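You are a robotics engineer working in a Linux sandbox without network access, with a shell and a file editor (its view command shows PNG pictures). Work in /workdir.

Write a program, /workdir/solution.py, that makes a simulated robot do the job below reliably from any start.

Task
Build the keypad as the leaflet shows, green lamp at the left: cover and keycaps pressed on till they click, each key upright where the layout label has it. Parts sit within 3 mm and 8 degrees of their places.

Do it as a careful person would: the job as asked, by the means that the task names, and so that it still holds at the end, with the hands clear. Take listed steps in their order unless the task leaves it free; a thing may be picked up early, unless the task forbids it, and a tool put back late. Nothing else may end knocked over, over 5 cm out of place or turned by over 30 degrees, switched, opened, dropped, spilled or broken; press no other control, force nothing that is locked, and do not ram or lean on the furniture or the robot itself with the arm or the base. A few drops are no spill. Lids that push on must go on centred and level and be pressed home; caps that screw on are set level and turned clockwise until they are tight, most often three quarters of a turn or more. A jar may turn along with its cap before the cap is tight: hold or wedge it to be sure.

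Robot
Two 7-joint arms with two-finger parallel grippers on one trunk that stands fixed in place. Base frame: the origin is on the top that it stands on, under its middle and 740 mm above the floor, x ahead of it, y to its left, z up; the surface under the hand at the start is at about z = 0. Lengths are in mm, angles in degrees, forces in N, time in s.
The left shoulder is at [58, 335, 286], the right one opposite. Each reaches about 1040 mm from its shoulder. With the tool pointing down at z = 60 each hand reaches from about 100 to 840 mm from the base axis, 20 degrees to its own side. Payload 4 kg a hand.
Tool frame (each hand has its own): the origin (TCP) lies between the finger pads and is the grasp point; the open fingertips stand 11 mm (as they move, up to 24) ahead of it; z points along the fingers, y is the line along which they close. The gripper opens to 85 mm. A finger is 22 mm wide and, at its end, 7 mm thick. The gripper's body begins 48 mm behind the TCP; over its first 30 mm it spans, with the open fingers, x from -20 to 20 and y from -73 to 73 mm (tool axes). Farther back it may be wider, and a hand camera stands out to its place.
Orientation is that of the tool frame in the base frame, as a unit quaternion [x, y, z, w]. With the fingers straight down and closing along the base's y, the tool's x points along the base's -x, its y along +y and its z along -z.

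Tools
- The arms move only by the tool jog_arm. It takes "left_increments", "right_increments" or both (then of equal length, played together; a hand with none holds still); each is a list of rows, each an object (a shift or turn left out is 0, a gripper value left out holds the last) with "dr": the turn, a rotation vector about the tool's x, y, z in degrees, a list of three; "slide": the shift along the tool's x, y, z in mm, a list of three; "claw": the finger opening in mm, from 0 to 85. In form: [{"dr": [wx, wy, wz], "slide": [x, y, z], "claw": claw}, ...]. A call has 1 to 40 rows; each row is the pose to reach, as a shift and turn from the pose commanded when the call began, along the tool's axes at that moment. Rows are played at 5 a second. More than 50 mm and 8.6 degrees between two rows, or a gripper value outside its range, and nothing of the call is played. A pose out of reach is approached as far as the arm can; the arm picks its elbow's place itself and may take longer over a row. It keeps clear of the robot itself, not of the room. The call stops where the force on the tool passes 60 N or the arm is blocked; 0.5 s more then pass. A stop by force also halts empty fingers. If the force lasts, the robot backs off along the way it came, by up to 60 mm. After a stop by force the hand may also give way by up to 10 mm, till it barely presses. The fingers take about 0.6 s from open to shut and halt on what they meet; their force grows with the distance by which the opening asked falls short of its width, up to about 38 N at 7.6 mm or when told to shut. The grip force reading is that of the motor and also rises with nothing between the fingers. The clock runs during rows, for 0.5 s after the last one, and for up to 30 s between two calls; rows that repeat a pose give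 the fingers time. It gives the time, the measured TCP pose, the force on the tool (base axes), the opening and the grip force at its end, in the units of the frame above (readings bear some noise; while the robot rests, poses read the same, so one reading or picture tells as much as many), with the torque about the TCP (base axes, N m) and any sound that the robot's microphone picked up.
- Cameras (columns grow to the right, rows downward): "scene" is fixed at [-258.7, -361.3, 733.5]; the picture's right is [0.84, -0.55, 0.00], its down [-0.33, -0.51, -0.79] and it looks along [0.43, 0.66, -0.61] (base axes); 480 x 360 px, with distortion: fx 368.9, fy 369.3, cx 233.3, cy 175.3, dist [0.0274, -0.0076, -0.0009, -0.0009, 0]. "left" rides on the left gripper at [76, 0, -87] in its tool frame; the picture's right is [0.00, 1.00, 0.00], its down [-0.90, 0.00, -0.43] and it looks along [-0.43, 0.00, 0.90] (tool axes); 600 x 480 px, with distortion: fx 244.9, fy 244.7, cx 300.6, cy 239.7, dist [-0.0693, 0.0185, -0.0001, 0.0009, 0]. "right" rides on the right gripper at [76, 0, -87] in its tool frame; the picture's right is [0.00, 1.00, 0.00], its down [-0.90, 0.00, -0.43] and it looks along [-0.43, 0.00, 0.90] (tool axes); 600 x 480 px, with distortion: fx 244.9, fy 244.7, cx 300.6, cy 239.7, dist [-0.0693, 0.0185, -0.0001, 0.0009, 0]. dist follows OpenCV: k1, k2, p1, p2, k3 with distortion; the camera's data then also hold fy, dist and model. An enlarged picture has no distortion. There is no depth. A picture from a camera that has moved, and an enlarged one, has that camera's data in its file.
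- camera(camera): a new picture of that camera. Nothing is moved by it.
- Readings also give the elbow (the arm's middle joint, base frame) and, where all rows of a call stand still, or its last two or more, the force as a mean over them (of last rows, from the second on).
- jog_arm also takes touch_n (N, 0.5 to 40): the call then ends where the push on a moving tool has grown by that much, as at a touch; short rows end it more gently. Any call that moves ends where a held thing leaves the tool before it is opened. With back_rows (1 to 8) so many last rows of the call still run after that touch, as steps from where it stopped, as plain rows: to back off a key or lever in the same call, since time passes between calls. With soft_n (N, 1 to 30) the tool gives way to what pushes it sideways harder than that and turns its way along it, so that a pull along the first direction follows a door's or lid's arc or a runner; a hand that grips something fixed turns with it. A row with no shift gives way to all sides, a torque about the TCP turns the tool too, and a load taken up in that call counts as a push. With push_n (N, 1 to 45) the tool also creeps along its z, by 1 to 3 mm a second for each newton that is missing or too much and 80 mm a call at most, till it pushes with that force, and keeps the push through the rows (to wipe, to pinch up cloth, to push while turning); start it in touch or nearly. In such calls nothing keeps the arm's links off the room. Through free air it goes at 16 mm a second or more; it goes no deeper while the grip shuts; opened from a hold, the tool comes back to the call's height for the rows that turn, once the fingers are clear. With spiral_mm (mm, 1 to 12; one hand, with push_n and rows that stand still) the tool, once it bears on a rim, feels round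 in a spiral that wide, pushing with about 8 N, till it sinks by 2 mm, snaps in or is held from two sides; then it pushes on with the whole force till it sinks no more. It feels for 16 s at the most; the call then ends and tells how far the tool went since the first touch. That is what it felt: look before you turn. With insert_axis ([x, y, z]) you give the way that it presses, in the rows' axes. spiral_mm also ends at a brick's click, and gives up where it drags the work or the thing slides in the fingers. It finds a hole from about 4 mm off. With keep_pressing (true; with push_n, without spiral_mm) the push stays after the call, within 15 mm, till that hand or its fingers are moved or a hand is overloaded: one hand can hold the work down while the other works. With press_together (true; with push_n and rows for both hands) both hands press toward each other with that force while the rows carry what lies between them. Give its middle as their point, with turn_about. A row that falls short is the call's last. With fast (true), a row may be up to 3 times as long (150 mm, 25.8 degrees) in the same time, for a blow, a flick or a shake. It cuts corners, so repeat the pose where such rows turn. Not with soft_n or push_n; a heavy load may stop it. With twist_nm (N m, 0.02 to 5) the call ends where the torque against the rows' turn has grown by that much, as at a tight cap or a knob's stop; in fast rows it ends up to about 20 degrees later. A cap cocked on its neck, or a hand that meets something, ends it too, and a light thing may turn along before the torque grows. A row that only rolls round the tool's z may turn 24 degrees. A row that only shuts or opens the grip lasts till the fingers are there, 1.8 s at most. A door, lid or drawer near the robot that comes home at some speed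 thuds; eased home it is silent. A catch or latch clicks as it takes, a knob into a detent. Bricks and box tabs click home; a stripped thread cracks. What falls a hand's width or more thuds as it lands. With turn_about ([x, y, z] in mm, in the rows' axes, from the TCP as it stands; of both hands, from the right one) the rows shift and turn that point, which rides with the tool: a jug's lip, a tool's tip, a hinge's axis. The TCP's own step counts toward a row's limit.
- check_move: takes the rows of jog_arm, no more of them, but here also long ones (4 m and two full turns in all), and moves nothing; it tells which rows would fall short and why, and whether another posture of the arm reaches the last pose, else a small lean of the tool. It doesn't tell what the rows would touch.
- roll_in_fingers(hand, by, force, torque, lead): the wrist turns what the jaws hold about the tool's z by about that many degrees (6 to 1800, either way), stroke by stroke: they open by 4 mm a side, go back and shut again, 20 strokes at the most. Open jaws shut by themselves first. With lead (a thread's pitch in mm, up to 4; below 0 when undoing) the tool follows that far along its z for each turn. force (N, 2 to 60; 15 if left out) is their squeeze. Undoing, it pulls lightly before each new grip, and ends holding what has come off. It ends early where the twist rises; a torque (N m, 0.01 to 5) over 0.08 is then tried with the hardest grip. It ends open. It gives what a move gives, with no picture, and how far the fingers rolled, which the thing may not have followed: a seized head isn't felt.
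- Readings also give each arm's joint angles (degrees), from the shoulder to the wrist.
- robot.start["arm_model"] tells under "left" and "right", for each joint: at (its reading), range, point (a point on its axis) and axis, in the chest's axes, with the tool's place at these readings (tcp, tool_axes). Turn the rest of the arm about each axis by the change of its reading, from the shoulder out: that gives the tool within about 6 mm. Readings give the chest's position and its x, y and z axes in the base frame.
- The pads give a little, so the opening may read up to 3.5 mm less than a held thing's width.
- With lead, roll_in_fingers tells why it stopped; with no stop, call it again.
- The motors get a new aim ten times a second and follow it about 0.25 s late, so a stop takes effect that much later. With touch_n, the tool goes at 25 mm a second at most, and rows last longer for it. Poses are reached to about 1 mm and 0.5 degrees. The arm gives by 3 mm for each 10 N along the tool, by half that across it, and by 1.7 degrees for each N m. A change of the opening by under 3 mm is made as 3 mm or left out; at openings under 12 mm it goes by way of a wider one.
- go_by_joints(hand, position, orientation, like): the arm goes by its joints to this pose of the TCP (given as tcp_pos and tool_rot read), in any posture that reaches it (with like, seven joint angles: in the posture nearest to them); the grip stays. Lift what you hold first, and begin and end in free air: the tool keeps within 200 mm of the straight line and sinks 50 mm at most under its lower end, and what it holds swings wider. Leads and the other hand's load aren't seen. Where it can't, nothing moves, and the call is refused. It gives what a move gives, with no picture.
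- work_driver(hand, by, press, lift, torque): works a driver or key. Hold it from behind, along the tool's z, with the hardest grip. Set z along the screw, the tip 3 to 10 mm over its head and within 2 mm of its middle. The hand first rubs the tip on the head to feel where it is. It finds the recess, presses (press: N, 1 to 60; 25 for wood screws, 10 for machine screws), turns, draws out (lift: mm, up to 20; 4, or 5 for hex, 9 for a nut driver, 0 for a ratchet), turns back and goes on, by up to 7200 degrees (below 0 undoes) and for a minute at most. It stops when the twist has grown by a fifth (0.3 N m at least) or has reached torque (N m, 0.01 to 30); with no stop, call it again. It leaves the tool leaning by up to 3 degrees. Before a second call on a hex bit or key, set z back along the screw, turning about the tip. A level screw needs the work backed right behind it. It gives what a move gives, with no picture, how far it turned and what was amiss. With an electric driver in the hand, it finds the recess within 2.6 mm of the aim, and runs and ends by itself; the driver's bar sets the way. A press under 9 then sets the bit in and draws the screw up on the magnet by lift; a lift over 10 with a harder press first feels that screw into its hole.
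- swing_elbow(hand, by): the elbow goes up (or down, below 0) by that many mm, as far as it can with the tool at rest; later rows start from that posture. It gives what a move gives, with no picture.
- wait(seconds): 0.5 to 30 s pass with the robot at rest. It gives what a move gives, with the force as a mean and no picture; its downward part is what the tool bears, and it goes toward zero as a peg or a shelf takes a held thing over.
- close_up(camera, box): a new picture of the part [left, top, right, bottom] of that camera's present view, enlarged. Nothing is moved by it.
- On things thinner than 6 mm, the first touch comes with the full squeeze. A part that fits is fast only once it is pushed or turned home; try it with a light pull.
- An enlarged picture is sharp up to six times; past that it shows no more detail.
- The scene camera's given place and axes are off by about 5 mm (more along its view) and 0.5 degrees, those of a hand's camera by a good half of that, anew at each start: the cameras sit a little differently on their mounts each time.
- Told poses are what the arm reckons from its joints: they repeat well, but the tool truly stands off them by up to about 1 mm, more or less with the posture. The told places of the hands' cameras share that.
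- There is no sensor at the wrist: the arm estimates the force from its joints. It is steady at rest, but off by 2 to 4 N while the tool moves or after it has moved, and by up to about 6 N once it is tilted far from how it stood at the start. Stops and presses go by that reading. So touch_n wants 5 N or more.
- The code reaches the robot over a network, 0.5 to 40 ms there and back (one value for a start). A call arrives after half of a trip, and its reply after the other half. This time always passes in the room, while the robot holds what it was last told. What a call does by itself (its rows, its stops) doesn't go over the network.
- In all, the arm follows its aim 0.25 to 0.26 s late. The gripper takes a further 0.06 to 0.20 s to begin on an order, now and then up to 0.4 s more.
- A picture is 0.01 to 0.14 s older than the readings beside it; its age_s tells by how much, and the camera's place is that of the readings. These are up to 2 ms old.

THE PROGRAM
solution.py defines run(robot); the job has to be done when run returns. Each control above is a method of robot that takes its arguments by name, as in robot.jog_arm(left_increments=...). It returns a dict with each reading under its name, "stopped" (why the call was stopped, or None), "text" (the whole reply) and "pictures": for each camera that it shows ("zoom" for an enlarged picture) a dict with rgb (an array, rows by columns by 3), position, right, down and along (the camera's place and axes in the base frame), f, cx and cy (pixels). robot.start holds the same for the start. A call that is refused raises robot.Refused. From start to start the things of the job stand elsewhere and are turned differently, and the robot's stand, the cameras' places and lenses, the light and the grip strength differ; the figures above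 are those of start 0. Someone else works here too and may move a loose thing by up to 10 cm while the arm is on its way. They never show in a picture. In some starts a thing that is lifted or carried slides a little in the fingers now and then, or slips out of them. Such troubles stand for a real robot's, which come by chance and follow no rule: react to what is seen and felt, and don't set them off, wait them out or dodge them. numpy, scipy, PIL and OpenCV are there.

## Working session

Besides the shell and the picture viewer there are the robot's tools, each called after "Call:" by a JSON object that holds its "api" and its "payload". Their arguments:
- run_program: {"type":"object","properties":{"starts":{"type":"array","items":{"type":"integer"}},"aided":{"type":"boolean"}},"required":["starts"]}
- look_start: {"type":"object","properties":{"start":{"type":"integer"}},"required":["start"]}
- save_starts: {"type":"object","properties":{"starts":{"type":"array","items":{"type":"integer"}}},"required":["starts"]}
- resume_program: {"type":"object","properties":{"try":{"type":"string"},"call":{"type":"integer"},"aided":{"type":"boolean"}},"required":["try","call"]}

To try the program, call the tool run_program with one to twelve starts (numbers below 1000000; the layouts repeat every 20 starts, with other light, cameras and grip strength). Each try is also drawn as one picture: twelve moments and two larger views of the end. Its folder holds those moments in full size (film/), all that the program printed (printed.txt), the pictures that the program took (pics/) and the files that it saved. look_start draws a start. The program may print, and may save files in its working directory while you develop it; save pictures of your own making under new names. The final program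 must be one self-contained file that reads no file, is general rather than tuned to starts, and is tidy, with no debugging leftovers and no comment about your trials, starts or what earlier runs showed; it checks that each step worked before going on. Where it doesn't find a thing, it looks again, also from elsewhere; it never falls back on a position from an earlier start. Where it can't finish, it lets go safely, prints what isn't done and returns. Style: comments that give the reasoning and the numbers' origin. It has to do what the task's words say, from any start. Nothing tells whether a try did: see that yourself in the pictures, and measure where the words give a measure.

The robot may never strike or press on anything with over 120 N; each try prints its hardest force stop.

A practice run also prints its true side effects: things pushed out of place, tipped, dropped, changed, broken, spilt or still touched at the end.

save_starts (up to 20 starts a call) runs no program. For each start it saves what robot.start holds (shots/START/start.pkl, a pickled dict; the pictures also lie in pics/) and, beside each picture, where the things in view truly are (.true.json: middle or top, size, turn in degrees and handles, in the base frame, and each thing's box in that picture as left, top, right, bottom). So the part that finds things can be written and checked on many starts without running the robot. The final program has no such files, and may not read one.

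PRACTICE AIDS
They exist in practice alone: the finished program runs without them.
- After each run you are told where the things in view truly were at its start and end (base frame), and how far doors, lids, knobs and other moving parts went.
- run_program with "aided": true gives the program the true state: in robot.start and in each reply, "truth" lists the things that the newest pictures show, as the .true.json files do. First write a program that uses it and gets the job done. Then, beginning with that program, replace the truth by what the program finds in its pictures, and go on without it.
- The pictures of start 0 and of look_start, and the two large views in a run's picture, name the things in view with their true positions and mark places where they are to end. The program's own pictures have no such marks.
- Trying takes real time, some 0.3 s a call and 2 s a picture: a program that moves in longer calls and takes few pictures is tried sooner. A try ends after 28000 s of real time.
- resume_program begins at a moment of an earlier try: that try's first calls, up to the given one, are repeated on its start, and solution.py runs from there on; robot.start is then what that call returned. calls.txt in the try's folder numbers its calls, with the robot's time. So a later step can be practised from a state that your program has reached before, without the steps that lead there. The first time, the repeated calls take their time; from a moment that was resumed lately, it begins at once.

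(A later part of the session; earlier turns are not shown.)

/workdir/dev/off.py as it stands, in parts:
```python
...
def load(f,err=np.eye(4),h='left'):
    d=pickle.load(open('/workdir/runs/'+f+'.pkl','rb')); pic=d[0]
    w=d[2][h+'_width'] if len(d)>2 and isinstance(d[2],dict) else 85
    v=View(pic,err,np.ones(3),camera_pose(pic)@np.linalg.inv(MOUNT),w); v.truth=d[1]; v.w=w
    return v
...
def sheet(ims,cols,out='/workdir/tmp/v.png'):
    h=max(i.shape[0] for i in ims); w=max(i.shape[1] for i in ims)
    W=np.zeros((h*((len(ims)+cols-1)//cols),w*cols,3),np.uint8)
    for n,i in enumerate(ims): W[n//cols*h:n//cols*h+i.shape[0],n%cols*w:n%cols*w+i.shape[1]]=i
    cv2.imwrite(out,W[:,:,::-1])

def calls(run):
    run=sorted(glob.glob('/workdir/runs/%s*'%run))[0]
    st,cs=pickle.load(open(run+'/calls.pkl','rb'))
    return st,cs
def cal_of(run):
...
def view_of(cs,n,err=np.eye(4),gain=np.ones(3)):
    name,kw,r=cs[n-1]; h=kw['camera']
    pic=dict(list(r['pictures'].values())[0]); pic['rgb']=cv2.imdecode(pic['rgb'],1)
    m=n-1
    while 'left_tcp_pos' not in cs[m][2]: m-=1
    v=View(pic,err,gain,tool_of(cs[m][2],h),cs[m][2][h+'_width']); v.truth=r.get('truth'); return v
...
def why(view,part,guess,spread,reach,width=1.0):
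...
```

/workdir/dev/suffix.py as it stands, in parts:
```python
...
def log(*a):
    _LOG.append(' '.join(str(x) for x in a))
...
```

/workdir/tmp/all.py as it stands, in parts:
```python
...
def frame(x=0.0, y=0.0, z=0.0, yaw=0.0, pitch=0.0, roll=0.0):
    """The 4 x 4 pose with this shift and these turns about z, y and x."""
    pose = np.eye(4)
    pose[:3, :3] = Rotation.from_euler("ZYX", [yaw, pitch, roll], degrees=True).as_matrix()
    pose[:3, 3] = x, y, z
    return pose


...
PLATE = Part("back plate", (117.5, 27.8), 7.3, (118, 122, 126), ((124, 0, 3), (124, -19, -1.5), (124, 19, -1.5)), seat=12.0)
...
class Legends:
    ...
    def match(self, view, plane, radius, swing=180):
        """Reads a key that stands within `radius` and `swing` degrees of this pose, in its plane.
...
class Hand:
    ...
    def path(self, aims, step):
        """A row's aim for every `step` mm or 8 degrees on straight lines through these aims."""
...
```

```bash
cd /workdir; cat -n src/40_job.py | sed -n 1,300p
```

```text
     1	# ------------------------------------------------------------------ gripping
     2	
     3	@dataclass(frozen=True)
     4	class Hold:
     5	    """How a part is taken by its sides."""
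     6	    wide: float     # opening to come down over it
     7	    shut: float     # opening asked for
     8	    held: float     # opening that then reads
     9	    loose: float    # opening to let go
    10	    corner: float   # height of the fingertips' lowest corner over its underside
    11	    looks: tuple    # heights of its underside for the looks before it is set down
    12	    low: float      # the same when it is let go
    13	
    14	
    15	HOLDS = {
    16	    # Rigid parts get the full 38 N, with the fingertips just clear of the table.
    17	    PLATE: Hold(63, 45, 56, 64, 2.0, (31, 21), 10.5),
    18	    COVER: Hold(63, 45, 56, 64, 2.5, (40, 30), 19.5),
    19	    # 3 mm under its width gives 18 N, which doesn't buckle it. The rack leaves room
    20	    # under the sheets; over the plate the fingertips stop just short of its rim.
    21	    CIRCUIT: Hold(64, 46, 49, 58, -4.0, (40, 29.5), 24.7),
    22	    # The rubber only bears its weight when squeezed to half its width. Its holes are
    23	    # then too narrow for the pins, so it is let go just above them and spreads as it falls.
    24	    DOMES: Hold(64, 24, 25, 62, -4.5, (40, 28.7), 28.7),
    25	    # Held high, and opened by little, the fingers stay clear of the neighbours 9 mm away.
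    26	    KEY: Hold(32, 0, 17, 22, 6.5, (41,), 32.0),
    27	}
    28	
    29	
    30	def tool_on(turn, pitch, along, corner, opening):
    31	    """The tool's pose on a thing, with the fingertips `along` mm from its middle toward the camera.
    32	
    33	    The fingertips are 22 mm wide; when pitched, one corner leads.
    34	    """
    35	    axes, tip = tool_axes(turn, pitch), tip_ahead(opening)
    36	    sin, cos = np.sin(np.radians(pitch)), np.cos(np.radians(pitch))
    37	    x, y, _ = -along * frame(yaw=turn)[:3, 0] - axes @ (-11 * sin, 0, tip)
    38	    return tool_at([x, y, corner + tip * cos + 11 * abs(sin), turn, pitch])
    39	
    40	
    41	def grips_on(part):
    42	    """The ways to take a part, each with a cost (as rows of travel) for being less sure."""
    43	    hold = HOLDS[part]
    44	    if part is KEY:
    45	        # The more the hand leans toward its camera, the flatter that sees the legend.
    46	        pitches = {10: 0, -12: 0, 20: 5, -22: 10, 30: 14, -32: 25}
    47	        return [(cost, tool_on(turn, pitch, 0, hold.corner, hold.held))
    48	                for turn in (0, 90, 180, 270) for pitch, cost in pitches.items()]
    49	    # 42 mm from the middle is between the rack's bars, and from there the camera
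    50	    # sees both ends of the part if the hand leans back by about 20 degrees.
    51	    pitches = {-20: 0, -12: 6, -28: 12, -4: 14, 8: 22, 18: 28, -34: 30}
    52	    return [(cost, tool_on(turn, pitch, 42, hold.corner, hold.held))
    53	            for turn in (0, 180) for pitch, cost in pitches.items()]
    54	
    55	
    56	def fingertip_on(turn, pitch):
    57	    """The pose of the shut fingers with their tip on a point: its leading corner, if they lean."""
    58	    sin, cos = np.sin(np.radians(pitch)), np.cos(np.radians(pitch))
    59	    return tool_on(turn, pitch, np.sign(pitch) * 11 * (1 - abs(sin)) * cos, 0, 0)
    60	
    61	
    62	def balls_round(part, grip):
    63	    """Balls in the tool's frame that enclose a part held by this grip."""
    64	    reach = part.half[0] - part.half[1] / 2
    65	    centres = grid(np.linspace(-reach, reach, 7), [0], part.top / 2)[0]
    66	    return np.c_[moved(np.linalg.inv(grip), centres), np.full(7, 1.25 * part.half[1])]
    67	
    68	
    69	# ------------------------------------------------------------------- the job
    70	
    71	TRIES = 10
    72	
    73	
    74	class Builder:
    75	    def __init__(self, robot):
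    76	        self.link = Link(robot)
    77	        self.hands = [Hand(self.link, side) for side in ("left", "right")]
    78	        self.hand = self.hands[0]   # the one at work; the other is parked
    79	        self.jig = None             # roughly; each hand has its own finer pose for it
    80	        self.keypad = NEST          # the keypad's middle on the jig
    81	        self.legends = None
    82	        self.overviews = []         # wide pictures, the newest first
    83	        self.places = {}            # where each long part was last seen or put
    84	        self.keys = {}              # the same for each slot's key
    85	        self.looked_in_vain = []    # slots and poses at which their key was not seen from close by
    86	        self.tray = None
    87	        self.put_back = None        # the aim at which the thing in the hand was picked up
    88	        self.tries = 0              # how often the present step has been begun ...
    89	        self.failed = []            # ... and the grips that have been used for it
    90	
    91	    # --- looking
    92	
    93	    def take(self, hand):
    94	        """Makes this the hand at work."""
    95	        if hand is not self.hand:
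    96	            self.hand.park()
    97	            self.hand = hand
    98	        if hand.jig is None and self.jig is not None:
    99	            self.calibrate()
   100	
   101	    def look(self, points, distance, unlike=(), zoom=True):
   102	        """A picture of these points from above, by the hand at work if it can; else None."""
   103	        for hand in sorted(self.hands, key=lambda hand: hand is not self.hand):
   104	            if hand.vantage(points, distance, unlike) is not None:
   105	                self.take(hand)
   106	                hand.travel(hand.vantage(points, distance, unlike), claw=85)
   107	                return hand.picture(points if zoom else None)
   108	        return None
   109	
   110	    def overview(self, x, y):
   111	        view = self.look(grid([x - 110, x + 110], [y - 250, y + 250]).reshape(-1, 3), 400, zoom=False)
   112	        if view is not None:
   113	            self.overviews.insert(0, view)
   114	        return view
   115	
   116	    def find_jig(self):
   117	        """Looks along the table, at the distance where the arms work best."""
   118	        for x, y in itertools.product((280, 430, 150), (330, -30, 680, -380)):
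   119	            view = self.overview(x, y)
   120	            for pose in search(view, JIG, 0, (x, y), 400) if view else ():
   121	                self.jig = pose
   122	                for hand in self.hands:     # the leaflet's foot is 155 mm or more behind the nest
   123	                    hand.leaflet = (pose @ NEST)[0, 3] + 155
   124	                return
   125	        raise Stuck("the jig was not found")
   126	
   127	    def calibrate(self):
   128	        """Calibrates the camera of the hand at work on the jig, and reads the label."""
   129	        hand, aims = self.hand, []
   130	
   131	        def view_of(points, distance, lean):
   132	            aim = hand.vantage(points.reshape(-1, 3), distance, aims, lean)
   133	            if aim is None:
   134	                return None
   135	            aims.append(aim)
   136	            hand.travel(aim, claw=85)
   137	            return hand.picture(points.reshape(-1, 3))
   138	
   139	        for _ in range(4):
   140	            whole = view_of(moved(self.jig, JIG.box(12)), 230, 10)
   141	            sighting = whole and next(search(whole, JIG, 0, self.jig[:3, 3], 30), None)
   142	            if sighting is not None:
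   143	                break
   144	        else:
   145	            raise Setback(f"the {hand.side} camera gets no good view of the jig")
   146	        jig = frame(*sighting[:2, 3], 0, numbers(sighting)[3])
   147	        # Close views of its two ends, some leaning, tell the camera's turn from the jig's.
   148	        views = [view_of(moved(jig, grid([70 * end, 155 * end], [-85, 85], JIG.top)), 130, lean)
   149	                 for end, lean in ((-1, 10), (-1, -16), (1, -16), (1, 10))]
   150	        views = [whole, *filter(None, views + [view_of(moved(jig, JIG.box(12)), 230, 10)])]
   151	        hand.mount_error, jig = calibrate(views, sighting)
   152	
   153	        # The blank head of the label shows what this camera makes of white.
   154	        blank = moved(jig, grid(np.linspace(-20, 100, 25), [-14, -17], JIG.top))
   155	        for view in views:
   156	            view.pose = view.told @ hand.mount_error
   157	        white = np.median(np.vstack([view.colours(blank)[view.shows(blank)] for view in views]), axis=0)
   158	        hand.gain = hand.gain * PAPER / white
   159	        if self.legends is None:
   160	            aims.clear()
   161	            self.legends = Legends(view_of(moved(jig, LABEL[:, :3]), 150, 10) or whole, jig)
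   162	        hand.jig = self.jig = jig
   163	
   164	    def leads(self, part):
   165	        """Poses at which a long part may lie: the last known, then those in old and new overviews."""
   166	        if part in self.places:
   167	            yield self.places[part]
   168	        middle = self.places.get(part, self.jig)[:2, 3]
   169	        spots = [middle] + sorted(
   170	            (np.array([x, self.jig[1, 3] + y]) for x in (100, 340) for y in (-250, 0, 250, 480)),
   171	            key=lambda spot: np.linalg.norm(spot - middle))
   172	        old = [] if part in self.places else list(self.overviews)
   173	        for view in itertools.chain(old, (self.overview(*spot) for spot in spots)):
   174	            for level in self.levels(part) if view else ():
   175	                for pose in search(view, part, level, self.jig[:3, 3] + (0, 100, 0), 520):
   176	                    x, y, *_ = numbers(between(self.jig, pose))
   177	                    # The label looks like the plate, and another kit lies beyond the tray.
   178	                    if x < 380 and not (part is PLATE and abs(x) < 20 and abs(y + 41) < 12):
   179	                        yield pose
   180	
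   181	    def levels(self, part):
   182	        """Heights to try: as laid out; once handled, also on the table, the jig and the rack."""
   183	        if part not in self.places:
   184	            return [part.store]
   185	        return sorted((0, 14, 26), key=lambda level: abs(level - self.places[part][2, 3]))
   186	
   187	    def find(self, part):
   188	        """A long part's pose, and the picture from close above that shows it."""
   189	        for lead in self.leads(part):
   190	            view = self.look(moved(lead, part.box(22)), 170)
   191	            if view is None:
   192	                continue
   193	            for pose in itertools.chain([confirm(view, part, lead)],
   194	                                        search(view, part, lead[2, 3], lead[:3, 3], 110)):
   195	                if pose is not None and view.shows(moved(pose, part.outline[:, :3])).mean() > 0.9:
   196	                    self.places[part] = pose
   197	                    return pose, view
   198	        raise Stuck(f"the {part.name} was not found")
   199	
   200	    # --- handling
   201	
   202	    def plan(self, part, grips, *poses):
   203	        """Of these grips the best one with which a hand can bring a part through these poses."""
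   204	        choices = []
   205	        for hand, (cost, grip) in itertools.product(self.hands, grips):
   206	            aims = np.array([hand.aim_for(pose @ grip) for pose in poses])
   207	            room = min(hand.margins(raised(aims, up)).min() for up in (0, 40))
   208	            if room > -10:      # at a pinch: every margin has 15 mm or more to spare
   209	                cost += (0.3 * hand.effort(np.vstack([hand.aim, aims[:-1]]), aims).sum()
   210	                         + 0.5 * max(30 - room, 0) + 60 * (room < 0) + 40 * (hand is not self.hand)
   211	                         + 20 * sum(np.allclose(grip, other) for other in self.failed))
   212	                choices.append((cost, hand, grip, aims))
   213	        for _, hand, grip, aims in sorted(choices, key=lambda choice: choice[0]):
   214	            aims[:, 2] = FREE_HEIGHT
   215	            if hand.route(aims[0], aims[-1], balls_round(part, grip)) is not None:
   216	                return hand, grip
   217	        raise Setback(f"no hand can reach the {part.name} and its place")
   218	
   219	    def seize(self, part, grip, pose):
   220	        """Comes down over a part from just above, grips it and lifts it.
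   221	
   222	        Gives the grip as it came about.
   223	        """
   224	        hand, hold = self.hand, HOLDS[part]
   225	        aim = hand.aim_for(pose @ grip)
   226	        if not hand.go(raised(aim, 16), aim, step=3, touch_n=9):
   227	            if hand.aim[2] > aim[2] + 2:
   228	                raise Setback(f"the fingers met something over the {part.name}")
   229	            hand.lift(1.0)
   230	        self.put_back, hand.load = (part, hand.aim), balls_round(part, grip)
   231	        hand.claw(hold.shut)
   232	        # Closing, the fingers draw the part to their middle and square to them.
   233	        slip = between(hand.tool @ np.linalg.inv(grip), pose)[:3, 3]
   234	        slip -= grip[:3, 1] * (slip @ grip[:3, 1])
   235	        hand.lift(12, step=4)
   236	        self.check_grip(part)
   237	        return between(frame(*slip), grip)
   238	
   239	    def check_grip(self, part):
   240	        # The dome sheet's squeeze is under 7 N; the others hold the fingers apart.
   241	        gap = self.hand.reading("width") - HOLDS[part].held
   242	        if abs(gap) > 2.5 or self.hand.reading("grasp_force") < 2.5:
   243	            raise Setback(f"the {part.name} is not in the fingers")
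   244	
   245	    def let_go(self, part):
   246	        self.hand.claw(HOLDS[part].loose)
   247	        self.put_back, self.hand.load = None, np.zeros((0, 4))
   248	
   249	    def recover(self):
   250	        """Empties the hand safely: what it still holds goes back to where it was taken."""
   251	        hand = self.hand
   252	        if self.put_back:
   253	            part, aim = self.put_back
   254	            try:
   255	                self.check_grip(part)
   256	                hand.travel(raised(aim, 12))
   257	                hand.feel_down(12)
   258	            except Setback:
   259	                pass
   260	            self.let_go(part)
   261	        hand.lift(max(FREE_HEIGHT - hand.aim[2], 1))
   262	
   263	    def persist(self, what, step):
   264	        """Repeats a step till it finds its work done."""
   265	        self.failed = []
   266	        self.link.sounds.clear()
   267	        for self.tries in range(1, TRIES + 1):
   268	            try:
   269	                if step():
   270	                    return
   271	            except Setback as setback:
   272	                print(f"{what}: {setback}; trying again")
   273	                self.recover()
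   274	        raise Stuck(f"{what} did not work in {TRIES} tries")
   275	
   276	    def fingertip_over(self, top, pitches=(0, -10, 10, -20, 20, -30, 30)):
   277	        """Brings the shut fingertips over a pose on the jig; gives the aim at which they touch it.
   278	
   279	        They stand as flat on it as the arm's reach allows.
   280	        """
   281	        grips = [(abs(pitch), fingertip_on(turn, pitch)) for turn in (0, 90, 180, 270) for pitch in pitches]
   282	        hand, grip = self.plan(KEY, grips, self.jig @ top)
   283	        self.take(hand)
   284	        self.failed.append(grip)
   285	        aim = hand.aim_for(hand.jig @ top @ grip)
   286	        # Where the hand is already, 12 mm clear the tops of the keys.
   287	        near = np.linalg.norm((aim - hand.aim)[:2]) < 20
   288	        hand.travel(raised(aim, 12), aim[2] + 12 if near else FREE_HEIGHT, claw=0)
   289	        return aim
   290	
   291	    def press(self, aim, drag=(0, 0)):
   292	        """Presses down from this aim till something snaps home; True if it stays there.
   293	
   294	        The arm gives 1 mm for 3 N, so the depth past the touch sets the force: 7 mm
   295	        for about 20 N, then more, up to the 45 N that a push fit may need. On the
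   296	        way, at about 6 N, the fingertips draw the thing aside by `drag`.
   297	        """
   298	        hand, depth = self.hand, 7
   299	        hand.go(raised(aim, 2), step=6)
   300	        hand.shift((0, 0, -4.5), (*drag, -4.5), (*drag, -4.5), (*drag, -2 - depth), step=1.5)
```

```bash
cd /workdir; cat -n src/40_job.py | sed -n 300,570p; cat dev/build.sh dev/suffix.py dev/l.sh dev/off.py
```

```text
   300	        hand.shift((0, 0, -4.5), (*drag, -4.5), (*drag, -4.5), (*drag, -2 - depth), step=1.5)
   301	        while not self.link.latched and hand.reading("force")[2] < 44 and depth < 20:
   302	            hand.lift(-3, step=1.5)
   303	            depth += 3
   304	        hand.lift(depth + 12, step=3)
   305	        return self.link.latched
   306	
   307	    # --- the four layers
   308	
   309	    def offset(self, part):
   310	        """Looks at a long part: its pose, and frame()'s numbers for how it lies off its place."""
   311	        pose, view = self.find(part)
   312	        seat = sight_jig(view, self.hand.jig) @ self.keypad @ frame(z=part.seat)
   313	        return pose, numbers(between(seat, pose))
   314	
   315	    def lay(self, part):
   316	        """One look at a long part: True if it is in its place, else it is brought there."""
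   317	        pose, off = self.offset(part)
   318	        # Hung up on a pin or a guide, a part is 3 mm high on average, or tilted.
   319	        if (abs(off) < (2.2, 2.2, 2.0, 1.5, 0.8, 3.5)).all():
   320	            # The cover's skirt has to go round the dome sheet, which has 1 mm of play on the
   321	            # pins. Set down on its edge, the cover snaps home but pops up again.
   322	            share = {CIRCUIT: 0, DOMES: 0.65}.get(part, 1)
   323	            self.keypad = self.keypad @ frame(share * off[0], share * off[1], 0, share * off[3])
   324	            return True
   325	        if part in SHEETS and (abs(off[:4]) < (12, 12, 10, 5)).all():
   326	            self.coax(part, off)
   327	        else:
   328	            self.carry(part, pose)
   329	        return False
   330	
   331	    def carry(self, part, pose):
   332	        """Takes a long part where it was seen and lays it in its place."""
   333	        hand, grip = self.plan(part, grips_on(part), pose, self.jig @ self.keypad @ frame(z=part.seat))
   334	        self.take(hand)
   335	        self.failed.append(grip)
   336	        hand.travel(raised(hand.aim_for(pose @ grip), 24), claw=HOLDS[part].wide)
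   337	        pose = measure(hand.picture(moved(pose, part.box(15))), part, pose, (4, 4, 2, 2, 1, 1), 5)
   338	        if pose is None:
   339	            raise Setback(f"the {part.name} is no longer where it was")
   340	        self.set_down(part, self.seize(part, grip, pose))
   341	
   342	    def set_down(self, part, grip):
   343	        """Carries a long part to its place, and lowers it from look to look."""
   344	        hand, hold = self.hand, HOLDS[part]
   345	        width = hold.held / 49 if part is DOMES else 1.0
   346	        jig = hand.jig
   347	        hand.travel(hand.aim_for(jig @ self.keypad @ frame(z=hold.looks[0]) @ grip))
   348	        for height in hold.looks:
   349	            place = self.keypad @ frame(z=height)
   350	            for _ in range(3):
   351	                was = hand.aim_for(jig @ place @ grip, np.linalg.inv(grip))
   352	                if abs(was - hand.aim).max() > 2:
   353	                    hand.go(was)
   354	                self.check_grip(part)
   355	                view = hand.picture(moved(jig @ place, part.box(30)))
   356	                pose = measure(view, part, view.tool @ np.linalg.inv(grip), (4, 2, 3, 2, 3, 2),
   357	                               8 if part in SHEETS else 6, width)
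   358	                if pose is None:
   359	                    raise Setback(f"the {part.name} is not seen in the fingers")
   360	                view.blinds.append((pose, *part.box(2)[[0, -1]]))
   361	                jig, grip = sight_jig(view, jig), between(pose, view.tool)
   362	                aim = hand.aim_for(jig @ place @ grip, np.linalg.inv(grip))
   363	                if abs(aim - was).max() < 2:
   364	                    break
   365	        hand.settle(aim)
   366	        if hold.low < height:
   367	            hand.feel_down(height - hold.low + hand.aim[2] - aim[2])
   368	        self.let_go(part)
   369	        self.places[part] = jig @ self.keypad @ frame(z=part.seat)
   370	        hand.lift(15, step=5)
   371	
   372	    def coax(self, sheet, off):
   373	        """Slides a sheet that hangs on its pins toward its place with a fingertip, till it falls in.
   374	
   375	        Lying on the plate it is too thin to be picked up again. If it is turned, the
   376	        finger goes on the end that is further off, between four domes.
   377	        """
   378	        lying = self.keypad @ frame(*off[:2], sheet.seat + off[2], off[3])
   379	        x = 0 if abs(off[3]) < 0.4 else 3 * KEY_PITCH * np.sign(off[1] * off[3])
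   380	        top = lying @ frame(x, 0, sheet.top)
   381	        aim = self.fingertip_over(top, [0])
   382	        hand = self.hand
   383	        way = hand.jig[:3, :3] @ ((moved(self.keypad, (x, 0, 0)) - top[:3, 3]) * (1, 1, 0))
   384	        way += 2.5 * unit(way)      # the finger's play between the domes, and the arm's give
   385	        hand.settle(raised(aim, 8))
   386	        hand.feel_down(12)
   387	        hand.shift((0, 0, 0), (0, 0, 0), way, step=np.linalg.norm(way) / 11, push_n=4)
   388	        hand.lift(20, step=5)
   389	
   390	    def close_cover(self):
   391	        """Presses on the cover's middle till it clicks and stays.
   392	
   393	        If its skirt bears on the dome sheet's edge, it pops up again. Drawing it 2 or
   394	        3 mm to each side in turn lets the skirt drop round the sheet. Failing that,
   395	        the cover is laid anew.
   396	        """
   397	        aim = self.fingertip_over(self.keypad @ frame(z=COVER.seat + COVER.top + 1))
   398	        sides = [self.jig[:2, axis] * sign for axis in (1, 0) for sign in (1, -1)]
   399	        if any(self.press(aim, drag) for drag in [(0, 0)] + [far * side for far in (2, 3) for side in sides]):
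   400	            return True
   401	        self.carry(COVER, self.find(COVER)[0])
   402	        return False
   403	
   404	    # --- the keys
   405	
   406	    def find_tray(self):
   407	        """The middle of the largest patch of the tray's blue beside the jig."""
   408	        points = moved(self.jig, grid(np.arange(-480, 480, 6.0), np.arange(-300, 300, 6.0), KEY.store))
   409	        x, y, _ = self.jig[:3, 3]
   410	        for view in itertools.chain(list(self.overviews),
   411	                                    (self.overview(x, y + side) for side in (-300, 300))):
   412	            if view:
   413	                blue = likeness(view.colours(points), TRAY_BLUE) * view.shows(points)
   414	                share = cv2.blur(blue, (41, 41))
   415	                middle = points[np.unravel_index(cv2.GaussianBlur(share, (0, 0), 3).argmax(), share.shape)]
   416	                corners = middle + grid([-120, 120], [-120, 120])
   417	                if share.max() > 0.2 and view.shows(corners).all():
   418	                    return middle
   419	        return self.jig[:3, 3]
   420	
   421	    def floor_round(self, spot):
   422	        """A grid of points at the height at which a loose key would stand on each."""
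   423	        ticks = np.arange(-170, 170, 0.7)
   424	        floor = grid(spot[0] + ticks, spot[1] + ticks, KEY.store)
   425	        for pose, part, level in ((self.jig, JIG, JIG.top), (self.jig @ self.keypad, COVER, KEY.seat + 1)):
   426	            floor[(abs(moved(np.linalg.inv(pose), floor)[..., :2]) < part.half).all(axis=-1), 2] = level
   427	        return floor
   428	
   429	    def find_key(self, slot):
   430	        """Looks for a slot's key, from two sides because of gloss, and notes all keys that it sees."""
   431	        if self.tray is None:
   432	            self.tray = self.find_tray()
   433	        last = self.keys.pop(slot)[:3, 3] if slot in self.keys else self.tray
   434	        spots = [last, self.tray, self.jig[:3, 3]] + [
   435	            last + 190 * frame(yaw=turn)[:3, 0] for turn in range(0, 360, 60)]
   436	        for spot in spots:
   437	            aims = []
   438	            for _ in range(2):
   439	                view = self.look(grid([-115, 115], [-115, 115], 19).reshape(-1, 3) + (*spot[:2], 0), 250, aims)
   440	                if view is None:
   441	                    break
   442	                aims.append(self.hand.aim)
   443	                self.note_keys(view, spot)
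   444	                if slot in self.keys:
   445	                    return
   446	        raise Stuck("a keycap was not found standing upright")
   447	
   448	    def note_keys(self, view, spot):
   449	        found = self.legends.scan(view, self.floor_round(spot))
   450	        if not found:
   451	            return
   452	        scores = np.array([agreement - doubt for agreement, doubt, _ in found])
   453	        # From afar, other print can pass for a key: each close look in vain counts against a spot.
   454	        for slot, pose in self.looked_in_vain:
   455	            scores[:, slot] -= [0.1 * (np.linalg.norm((poses[slot] - pose)[:2, 3]) < 10)
   456	                                for _, _, poses in found]
   457	        for index, slot in zip(*linear_sum_assignment(scores, maximize=True)):
   458	            if scores[index, slot] > max(0.7, scores[index].max() - 0.02):
   459	                self.keys[slot] = found[index][2][slot]
   460	
   461	    def read_key(self, view, slot, guess, radius, swing, known=True):
   462	        """The pose of a slot's key near a guess, or None.
   463	
   464	        A legend agrees by 0.7 or more even under gloss, other things by 0.5 at the
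   465	        most. Gloss can hide colour and bar, so they don't count for a `known` key.
   466	        """
   467	        agreement, doubt, poses = self.legends.match(view, guess, radius, swing)
   468	        scores = agreement - (0 if known else doubt)
   469	        return poses[slot] if scores[slot] > max(0.58, scores.max() - 0.03) else None
   470	
   471	    def bring_key(self, slot):
   472	        """Takes a slot's key and leaves it resting on its stem."""
   473	        hold, place = HOLDS[KEY], self.keypad @ stem_of(slot)
   474	        hand, grip = self.plan(KEY, grips_on(KEY), self.keys[slot], self.jig @ place)
   475	        self.take(hand)
   476	        self.failed.append(grip)
   477	        hand.travel(raised(hand.aim_for(self.keys[slot] @ grip), 20),
   478	                    claw=hold.loose if self.on_stem(slot) else hold.wide)
   479	        view = hand.picture(moved(self.keys[slot], KEY.box(14)))
   480	        pose = self.read_key(view, slot, self.keys[slot], 8, 18, known=False)
   481	        if pose is None:
   482	            self.looked_in_vain.append((slot, self.keys[slot]))
   483	            self.find_key(slot)
   484	            raise Setback("the keycap is not seen where it was")
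   485	        grip = self.seize(KEY, grip, pose)
   486	
   487	        hover = hand.jig @ place @ frame(z=hold.looks[0] - KEY.seat)
   488	        hand.travel(hand.aim_for(hover @ grip))
   489	        self.check_grip(KEY)
   490	        view = hand.picture(moved(hover, KEY.box(14)))
   491	        pose = self.read_key(view, slot, view.tool @ np.linalg.inv(grip), 6, 12)
   492	        if pose is not None:    # else gloss hides it; the fingers' opening tells that it is there
   493	            grip = between(pose, view.tool)
   494	        low = raised(hand.aim_for(hover @ grip), hold.low - hold.looks[0])
   495	        hand.settle(raised(low, 7))
   496	        # The socket takes the stem from 2 mm off. Further off, the key bears on
   497	        # the stem's top 4 mm too early, and has to feel its way on.
   498	        if hand.feel_down(hand.aim[2] - low[2]) and hand.aim[2] > low[2] + 1.5:
   499	            hand.feel_round()
   500	            if hand.aim[2] > low[2] + 3:
   501	                raise Setback("the keycap does not go onto its stem")
   502	        self.let_go(KEY)
   503	        self.keys[slot] = hand.jig @ place @ frame(z=1)
   504	        hand.lift(18, step=6)
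   505	
   506	    def on_stem(self, slot):
   507	        """Whether a slot's key was last seen or put on its stem."""
   508	        off = numbers(between(self.jig @ self.keypad @ stem_of(slot), self.keys[slot]))
   509	        return (abs(off[:4]) < (5, 5, 5, 12)).all()
   510	
   511	    def missing(self, slots, view=None):
   512	        """Those slots whose key is not seen upright on its stem, in this view nor in three more."""
   513	        aims = []
   514	        while True:
   515	            if view:
   516	                keypad = self.hand.jig @ self.keypad @ frame(z=0.5)
   517	                slots = [slot for slot in slots
   518	                         if self.read_key(view, slot, keypad @ stem_of(slot), 4, 12) is None]
   519	            if not slots or len(aims) == 3:
   520	                return slots
   521	            view = self.look(moved(self.jig @ self.keypad @ frame(z=KEY.seat), COVER.box(10)), 150, aims)
   522	            aims.append(self.hand.aim)
   523	
   524	    def mount(self, slot):
   525	        """Brings a slot's key if it is not on its stem yet, looks at it there and presses it home.
   526	
   527	        At every third try, a key that is on its stem but has not clicked is set on it anew.
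   528	        """
   529	        if slot not in self.keys:
   530	            self.find_key(slot)
   531	        view = None
   532	        if not self.on_stem(slot) or (self.tries % 3 == 0 and not self.link.latched):
   533	            self.bring_key(slot)
   534	            view = self.hand.picture(moved(self.keys[slot], KEY.box(14)))
   535	        if self.missing([slot], view):
   536	            self.find_key(slot)
   537	            raise Setback("the keycap is not seen on its stem")
   538	        if not self.press(self.fingertip_over(self.keypad @ stem_of(slot) @ frame(z=KEY.top + 1))):
   539	            raise Setback("the keycap did not click and stay")
   540	        return True
   541	
   542	    def steps(self):
   543	        """The leaflet's steps: a name and a function for persist() each."""
   544	        yield "calibrating on the jig", lambda: self.calibrate() is None
   545	        for part in (PLATE, CIRCUIT, DOMES, COVER):
   546	            yield f"laying the {part.name}", lambda part=part: self.lay(part)
   547	        yield "pressing the cover on", self.close_cover
   548	        # Snapping home draws the cover up to 1.5 mm aside, and the stems with it.
   549	        yield "checking the cover", lambda: self.lay(COVER)
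   550	        for slot, (row, column) in enumerate(SLOTS):
   551	            yield f"key {column + 1} of the {('far', 'near')[row]} row", lambda slot=slot: self.mount(slot)
   552	
   553	
   554	def run(robot):
   555	    builder = Builder(robot)
   556	    step = "finding the jig"
   557	    try:
   558	        builder.hands[1].park()
   559	        builder.find_jig()
   560	        for step, work in builder.steps():
   561	            builder.persist(step, work)
   562	        wrong = builder.missing(range(len(SLOTS)))
   563	        print(f"Not seen in their places: keys {wrong}" if wrong else "The keypad is built.")
   564	    except (Stuck, Setback) as reason:
   565	        print(f"Stopped: {reason}. Not done: {step}, and all that follows it.")
   566	    try:
   567	        builder.recover()
   568	        builder.hand.park()
   569	    except Setback as reason:
   570	        print(f"The hand is not parked: {reason}")
#!/bin/bash
# build.sh [final | extra files]
cd /workdir
if [ "$1" = final ]; then cat src/*.py > solution.py; else cat src/*.py dev/suffix.py "$@" > solution.py; fi
python3 -m py_compile solution.py && wc -l solution.py; rm -rf __pycache__


# ---- development only
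import pickle as _pk, traceback as _tb, time as _time
np.set_printoptions(suppress=True, precision=2, linewidth=200)
_LOG = []
_T = {}
def log(*a):
    _LOG.append(' '.join(str(x) for x in a))
class _Rec:
    def __init__(s, robot):
        s._r = robot; s.start = robot.start; s.Refused = robot.Refused; s.calls = []
    def __getattr__(s, name):
        def f(**kw):
            r = getattr(s._r, name)(**kw)
            c = dict(r)
            if c.get('pictures'):
                c['pictures'] = {k: {**p, 'rgb': cv2.imencode('.png', p['rgb'])[1]} for k, p in c['pictures'].items()}
            s.calls.append((name, kw, c))
            n = len(s.calls); _T['n'] = n
            if r.get('truth'): _T['truth'] = r['truth']
            if 'time' in r:
                h = 'right' if ('right_increments' in kw or kw.get('hand') == 'right') else 'left'
                extra = [l for l in r['text'].split('\n') if not l.startswith(('left_', 'right_', 'chest', 'time', 'left joints', 'right joints'))]
                rows = kw.get(h + '_increments', [])
                T = np.eye(4); T[:3, :3] = Rotation.from_quat(r[h + '_tool_rot']).as_matrix(); T[:3, 3] = r[h + '_tcp_pos']
                log(f'   #{n} t={r["time"]:.1f} {h[0]} {name if name != "jog_arm" else len(rows)}', aim_for(T, -180), 'F', r[h + '_force'], 'w', r[h + '_width'], r[h + '_grasp_force'],
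                    'j', [round(j) for j in r[h + '_joint angles']], ' | '.join(e[:110] if 'changed by' in e else e[:400] for e in extra))
            else:
                log(f'   #{n} {name}', kw.get('box', ''))
            return r
        return f
def _truth(name, near=None):
    out = [t for t in _T.get('truth', []) if name in t['name']]
    if near is not None: out = sorted(out, key=lambda t: np.linalg.norm(np.array(t['centre'][:2]) - near[:2]))[:1]
    return [(t['centre'], t['yaw'], t['tilt'], t['foot_top_z']) for t in out]
_measure = measure
def measure(view, part, guess, spread, reach, width=1.0):
    p = _measure(view, part, guess, spread, reach, width)
    if reach != 8 or p is not None:
        log('  measure', part.name, reach, None if p is None else numbers(p), '' if p is None else ('vs guess', numbers(between(guess, p))), _truth(part.name.split()[0]) if part is not JIG else '')
    return p
_sight = sight_jig
def sight_jig(view, jig):
    p = _sight(view, jig); log('  sight_jig', numbers(between(jig, p))[:4]); return p
_cal = calibrate
def calibrate(views, s):
    e, j = _cal(views, s); log('  calibrate', numbers(e), numbers(j @ NEST)); return e, j
_read = Builder.read_key
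def _rk(self, view, slot, guess, radius, swing, known=True):
    sc, db, ps = self.legends.match(view, guess, radius, swing)
    if not known: sc = sc - db
    log('  read', slot, '%.2f other %.2f' % (sc[slot], np.delete(sc, slot).max()), numbers(ps[slot]), 'vs guess', numbers(between(guess, ps[slot]))[[0, 1, 3]], _truth('keycap', guess[:3, 3]))
    return _read(self, view, slot, guess, radius, swing, known)
Builder.read_key = _rk
_note = Builder.note_keys
def _nk(self, *a):
    _note(self, *a); log('  keys', {int(k): numbers(v)[:4].round().astype(int).tolist() for k, v in sorted(self.keys.items())}, 'gain', self.hand.gain)
Builder.note_keys = _nk
_persist = Builder.persist
def _ps(self, what, step):
    log('==', what); _persist(self, what, step)
Builder.persist = _ps
_print = print
def print(*a):
    log('!!', *a); _print('#%s' % _T.get('n'), *a)
_run = run
def run(robot):
    rec = _Rec(robot); t0 = _time.time()
    try:
        (globals().get('probe') or _run)(rec)
    except Exception:
        print(_tb.format_exc())
    finally:
        _print('calls', len(rec.calls), 'real s', round(_time.time() - t0))
        open('log.txt', 'w').write('\n'.join(_LOG) + '\n')
        if True:
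            _pk.dump((robot.start, rec.calls), open('calls.pkl', 'wb'))
#!/bin/bash
# l.sh run from to : log lines between two call numbers
f=$(ls -d /workdir/runs/$1 | head -1)/log.txt
awk -v a=$2 -v b=$3 '{ if (match($0,/^   #[0-9]+/)) n=substr($0,5,RLENGTH-4)+0; if (n>=a && n<=b) print }' $f | sed -e 's/stopped in row \([0-9]*\) ([a-z]* hand): the force on the tool changed.*/TOUCH \1/' -e 's/  */ /g' | cut -c1-${4:-330}
"""offline helpers"""
import sys,pickle,time,numpy as np,cv2,glob,types
np.set_printoptions(suppress=True,precision=2,linewidth=220)
S=types.ModuleType('S'); sys.modules['S']=S
exec(compile(''.join(open(f).read() for f in sorted(glob.glob('/workdir/src/*.py'))),'/workdir/tmp/all.py','exec'),S.__dict__)
open('/workdir/tmp/all.py','w').write(''.join(open(f).read() for f in sorted(glob.glob('/workdir/src/*.py'))))
from S import *
def tool_of(r,h):
    T=np.eye(4); T[:3,:3]=Rotation.from_quat(r[h+'_tool_rot']).as_matrix(); T[:3,3]=r[h+'_tcp_pos']; return T
MOUNT=np.eye(4); MOUNT[:3,:3]=np.c_[[0,1.,0],[-.9026,0,-.4305],[-.4305,0,.9026]]; MOUNT[:3,3]=[76,0,-87]
def load(f,err=np.eye(4),h='left'):
    d=pickle.load(open('/workdir/runs/'+f+'.pkl','rb')); pic=d[0]
    w=d[2][h+'_width'] if len(d)>2 and isinstance(d[2],dict) else 85
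    v=View(pic,err,np.ones(3),camera_pose(pic)@np.linalg.inv(MOUNT),w); v.truth=d[1]; v.w=w
    return v
def draw(v,items,k=1):
    im=cv2.resize(np.clip(v.rgb,0,255).astype(np.uint8),None,fx=k,fy=k,interpolation=cv2.INTER_CUBIC)
    for pose,pts in items:
        if pose is None: continue
        P=moved(pose,pts[:,:3]); sh=v.shows(P)
        for p,s in zip(v.pixels(P),sh):
            if np.abs(p).max()<5000: cv2.circle(im,(int((p[0]+.5)*k),int((p[1]+.5)*k)),1,(255,0,255) if s else (255,255,0),-1)
    return im
def sheet(ims,cols,out='/workdir/tmp/v.png'):
    h=max(i.shape[0] for i in ims); w=max(i.shape[1] for i in ims)
    W=np.zeros((h*((len(ims)+cols-1)//cols),w*cols,3),np.uint8)
    for n,i in enumerate(ims): W[n//cols*h:n//cols*h+i.shape[0],n%cols*w:n%cols*w+i.shape[1]]=i
    cv2.imwrite(out,W[:,:,::-1])

def calls(run):
    run=sorted(glob.glob('/workdir/runs/%s*'%run))[0]
    st,cs=pickle.load(open(run+'/calls.pkl','rb'))
    return st,cs
def cal_of(run):
    run=sorted(glob.glob('/workdir/runs/%s*'%run))[0]
    import re
    out=[]
    for l in open(run+'/log.txt'):
        if l.startswith('  calibrate'):
            a=[[float(x) for x in g.split()] for g in re.findall(r'\[([^\]]*)\]',l)]
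            out.append((frame(*a[0]),frame(*a[1])@np.linalg.inv(NEST)))
    return out
def view_of(cs,n,err=np.eye(4),gain=np.ones(3)):
    name,kw,r=cs[n-1]; h=kw['camera']
    pic=dict(list(r['pictures'].values())[0]); pic['rgb']=cv2.imdecode(pic['rgb'],1)
    m=n-1
    while 'left_tcp_pos' not in cs[m][2]: m-=1
    v=View(pic,err,gain,tool_of(cs[m][2],h),cs[m][2][h+'_width']); v.truth=r.get('truth'); return v
def pic_view(run,name,err=np.eye(4),w=70.4):
    import json
    run=sorted(glob.glob('/workdir/runs/%s*'%run))[0]
    pic=json.load(open(run+'/pics/'+name+'.json')); pic['rgb']=cv2.imread(run+'/pics/'+name+'.png')[:,:,::-1]
    return View(pic,err,np.ones(3),camera_pose(pic)@np.linalg.inv(MOUNT),w)
def why(view,part,guess,spread,reach,width=1.0):
    placing=lambda x,_: guess@frame(*x[:6])@np.diag([1,width+x[6],1,1])
    outline,rim=part.outline,0.
    if part in SHEETS:
        outline=np.vstack([outline]+[hole(x,y,part.top,HOLE_RADIUS) for x,y,_ in HOLES]); rim=3.2*width
    x,points,on=fit([view],[(outline,part.top,rim)],placing,[*spread,0.1*(width<1)],reach)
    sides=[on[points[:,3+a]*s>.99] for a in (0,1) for s in (1,-1)]
    p=placing(x,view)
    print(x,[(len(s),int(s.sum())) for s in sides],face_colour(view,part,p),'like %.2f'%likeness(face_colour(view,part,p),part.colour),'marks %.2f'%mark_contrast(view,part,p))
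    im=np.clip(view.rgb,0,255).astype(np.uint8).copy()
    for q,o in zip(view.pixels(moved(p,points[:,:3])),on): cv2.circle(im,(int(q[0]+.5),int(q[1]+.5)),1,(0,255,0) if o else (255,0,0),-1)
    return im
```

```bash
cd /workdir; ls runs | tail -16; dev/l.sh 045_start17 38 62 300; cat tmp/f4.py
```

```text
042_start28
043_start28
044_start19
044_start28
045_start16
045_start17
045_start18
045_start22
045_start23
045_start27
045_start31
045_start34
045_start36
045_start45
045_start47
045_start49
 #38 t=67.8 l 4 [ 134.2 695.5 89.5 -101.11 -19.71] F [0.3, -0.2, -0.1] w 63.2 0.1 j [-64, 40, 22, 99, -14, 64, 14] 
 #39 t=69.0 l swing_elbow [ 133.7 695.8 90.3 -101.11 -19.71] F [-1.7, -0.8, -2.2] w 63.2 0.0 j [-71, 39, 12, 99, -7, 63, 7] left hand out of reach, approached as far as the arm can: row 1
 #40 t=72.7 l 14 [ 62.4 652. 109.2 -179.99 10.1 ] F [2.5, 0.0, -0.7] w 85.1 0.0 j [-120, 24, -27, 125, 1, 34, 94] 
 #41 t=74.0 l swing_elbow [ 62.6 651.9 109. -180. 10.1] F [2.1, 1.1, -0.1] w 85.1 0.1 j [-109, 22, -12, 125, -10, 35, 106] left hand out of reach, approached as far as the arm can: row 1
 #42 close_up [108, 4, 497, 315]
 measure back plate 8 [ 71.34 637.52 0.6 79.65 -0.2 -0.56] ('vs guess', array([-0.45, 0.04, 0.06, -1.35, -0.2 , -0.56])) [([70.0, 631.0, 7.0], -100.0, 0, [0.0, 15.0])]
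 measure back plate 8 [ 71.35 637.44 0.63 79.64 -0.27 -0.71] ('vs guess', array([-0.08, -0.02, 0.03, -0.02, -0.08, -0.15])) [([70.0, 631.0, 7.0], -100.0, 0, [0.0, 15.0])]
 sight_jig [-0. 0. 0. 0.]
 #43 t=77.7 l 14 [ 78.2 680. 48.1 -100.36 -11.82] F [0.8, -0.4, -0.9] w 63.2 0.1 j [-73, 38, 18, 113, -14, 43, 20] 
 #44 close_up [86, 51, 511, 391]
 measure back plate 5 [ 71.55 637.22 -0.19 -100.41 -0.21 0.53] ('vs guess', array([ 0.18, 0.23, -0.82, -0.04, -0.48, -0.18])) [([70.0, 631.0, 7.0], -100.0, 0, [0.0, 15.0])]
 #45 t=80.3 l 10 [ 79.7 681.1 23.5 -100.31 -12.25] F [0.8, -0.9, -0.8] w 63.2 0.0 j [-74, 41, 18, 113, -15, 40, 21] 
 #46 t=81.4 l 2 [ 79.8 681.2 23.7 -100.23 -12.17] F [0.6, -0.8, 0.0] w 56.0 36.8 j [-74, 41, 18, 113, -15, 40, 21] 
 #47 t=82.9 l 5 [ 79.7 680.9 35.4 -100.31 -12.25] F [0.3, 1.6, -3.7] w 56.0 37.1 j [-73, 40, 18, 113, -14, 42, 20] 
 #48 t=85.8 l 12 [324.8 431.6 55.6 -90.23 -11.85] F [-0.7, -0.4, -0.1] w 56.0 36.7 j [-25, 29, 9, 131, -30, 30, -29] 
 #49 close_up [26, 0, 565, 431]
 measure back plate 6 [323.25 388.07 33.72 -90.15 1.21 0.54] ('vs guess', array([-1.08, -1.45, 2.26, 0.07, 1.06, 0.35])) [([324.0, 381.0, 38.0], -90.0, 1, [30.0, 47.0])]
 sight_jig [-0.4 -0.23 0.15 -0.05]
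 #50 t=86.8 l 2 [327.5 431.1 52.2 -89.92 -12.99] F [-0.1, -2.0, -1.7] w 56.0 36.6 j [-26, 30, 9, 130, -30, 31, -28] 
 #51 close_up [15, 0, 556, 432]
 measure back plate 6 [325.54 388.08 33.33 -89.47 0.88 0.43] ('vs guess', array([-0.95, -0.56, 2.13, 0.37, 0.82, 0.09])) [([327.0, 380.0, 36.0], -90.0, 1, [27.0, 45.0])]
 sight_jig [ 0.33 -0.08 -0.13 0. ]
 #52 t=87.8 l 2 [327.5 431.2 48.7 -90.34 -14.13] F [-0.9, 0.1, -0.9] w 56.0 36.8 j [-28, 31, 8, 130, -31, 31, -27] 
 #53 close_up [3, 0, 560, 445]
 measure back plate 6 [324.63 388.73 31.95 -89.92 0.37 0.26] ('vs guess', array([-0.89, -0.54, 1.27, -0.03, 0.62, -0.05])) [([326.0, 380.0, 34.0], -91.0, 2, [23.0, 45.0])]
 sight_jig [-0.26 0. -0.19 -0.02]
 #54 t=88.8 l 2 [328.4 431.1 41.2 -90.33 -14.06] F [-1.3, 0.7, 6.4] w 56.0 36.9 j [-29, 32, 6, 130, -32, 29, -25] 
 #55 close_up [6, 0, 543, 429]
 measure back plate 6 [325.07 390.31 26.06 -89.51 3.08 0.88] ('vs guess', array([-1.68, -0.65, 1.7 , 0.34, 2.66, -0.12])) [([327.0, 380.0, 25.0], -91.0, 1, [17.0, 33.0])]
 sight_jig [0.01 0.14 0.17 0.05]
 #56 t=89.7 l 2 [329.6 431.6 40.7 -90.85 -16.99] F [-6.9, 3.9, 26.8] w 56.0 37.0 j [-32, 34, 6, 128, -32, 33, -23] 
!! laying the back plate: the left arm fell short of its aim; trying again
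 #57 t=92.8 l 13 [ 79. 677.2 27.8 -100.15 -13.53] F [0.2, 0.1, 1.1] w 56.0 37.1 j [-73, 41, 18, 112, -13, 42, 19] 
 #58 t=94.0 l 2 [ 79. 677. 26.6 -100.27 -13.02] F [-0.8, -0.5, -0.7] w 64.0 0.0 j [-73, 41, 18, 113, -14, 42, 20] 
 #59 t=95.7 l 6 [ 79.6 677.4 90.6 -100.27 -13.02] F [-1.0, -0.1, -1.7] w 64.0 0.1 j [-71, 33, 20, 111, -10, 51, 17] 
 #60 t=99.0 l 14 [ 9.1 637.3 109.5 -179.97 9.76] F [1.0, 0.9, -0.1] w 85.1 0.2 j [-120, 22, -14, 126, -7, 36, 113] 
 #61 close_up [111, 4, 499, 314]
 measure back plate 8 [ 69.95 633.66 0.74 -99.96 0.33 0.3 ] ('vs guess', array([ 3.97, -0.7 , 0.14, 0.41, 0.06, -0.41])) [([69.0, 627.0, 7.0], -100.0, 0, [0.0, 15.0])]
 measure back plate 8 [ 69.94 633.63 0.74 -99.96 0.35 0.18] ('vs guess', array([ 0.03, -0.01, 0. , 0. , 0.03, -0.12])) [([69.0, 627.0, 7.0], -100.0, 0, [0.0, 15.0])]
 sight_jig [-0. 0. 0. 0.]
 #62 t=101.2 l 8 [ 44.3 658.3 99.1 -140.02 -9.06] F [-0.4, 2.1, -1.5] w 63.2 0.1 j [-70, 27, 22, 121, -4, 40, 54] 
import sys,re; sys.path.insert(0,'/workdir/dev')
from off import *
def nums(s): return np.array([float(x) for x in s.split()])
ims=[]
for r,n in (('028_start9',43),('028_start2',41),('038_start18',55),('038_start18',151)):
    d=glob.glob('/workdir/runs/'+r)[0]; cs=pickle.load(open(d+'/calls.pkl','rb'))[1]
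    L=open(d+'/log.txt').read().split('\n'); i=[k for k,l in enumerate(L) if l.startswith('   #%d '%n)][0]
    print(r,n,*[l[:230] for l in L[i+1:i+4] if 'measure' in l],sep='\n')
    v=view_of(cs,n,cal_of(r)[0][0]); p=frame(*nums(re.match(r'  measure back plate 8 \[([^\]]*)\]',L[i+1]).group(1)))
    ims.append(why(v,PLATE,p,(10,10,6,5,2,2),8))
sheet(ims,2)
```

```bash
cd /workdir; cat > tmp/h1.py <<'E'
import sys,re; sys.path.insert(0,'/workdir/dev')
from off import *
def nums(s): return np.array([float(x) for x in s.split()])
ims=[]
r='045_start17'
d=glob.glob('/workdir/runs/'+r)[0]; cs=pickle.load(open(d+'/calls.pkl','rb'))[1]
L=open(d+'/log.txt').read().split('\n')
for n in (49,51,53,55):
    i=[k for k,l in enumerate(L) if l.startswith('   #%d '%n)][0]
    v=view_of(cs,n,cal_of(r)[0][0]); p=frame(*nums(re.match(r'  measure back plate 6 \[([^\]]*)\]',L[i+1]).group(1)))
    ims.append(why(v,PLATE,p,(0.1,0.1,0.1,0.1,0.1,0.1),2))
sheet(ims,2)
E
python3 tmp/h1.py
```

```text
[-0. -0.  0. -0.  0.  0.  0.] [(35, 19), (40, 37), (14, 9), (14, 13)] [142.23 152.01 156.82] like 0.85 marks 0.89
[-0. -0.  0. -0.  0.  0.  0.] [(34, 14), (40, 40), (14, 9), (14, 12)] [128.38 134.11 132.1 ] like 0.92 marks 0.86
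[-0. -0.  0. -0.  0. -0.  0.] [(34, 21), (40, 35), (14, 9), (14, 12)] [126.92 131.97 127.79] like 0.88 marks 0.83
[-0. -0.  0. -0.  0. -0.  0.] [(34, 10), (40, 36), (14, 9), (14, 11)] [124.16 125.85 116.57] like 0.71 marks 0.58
```

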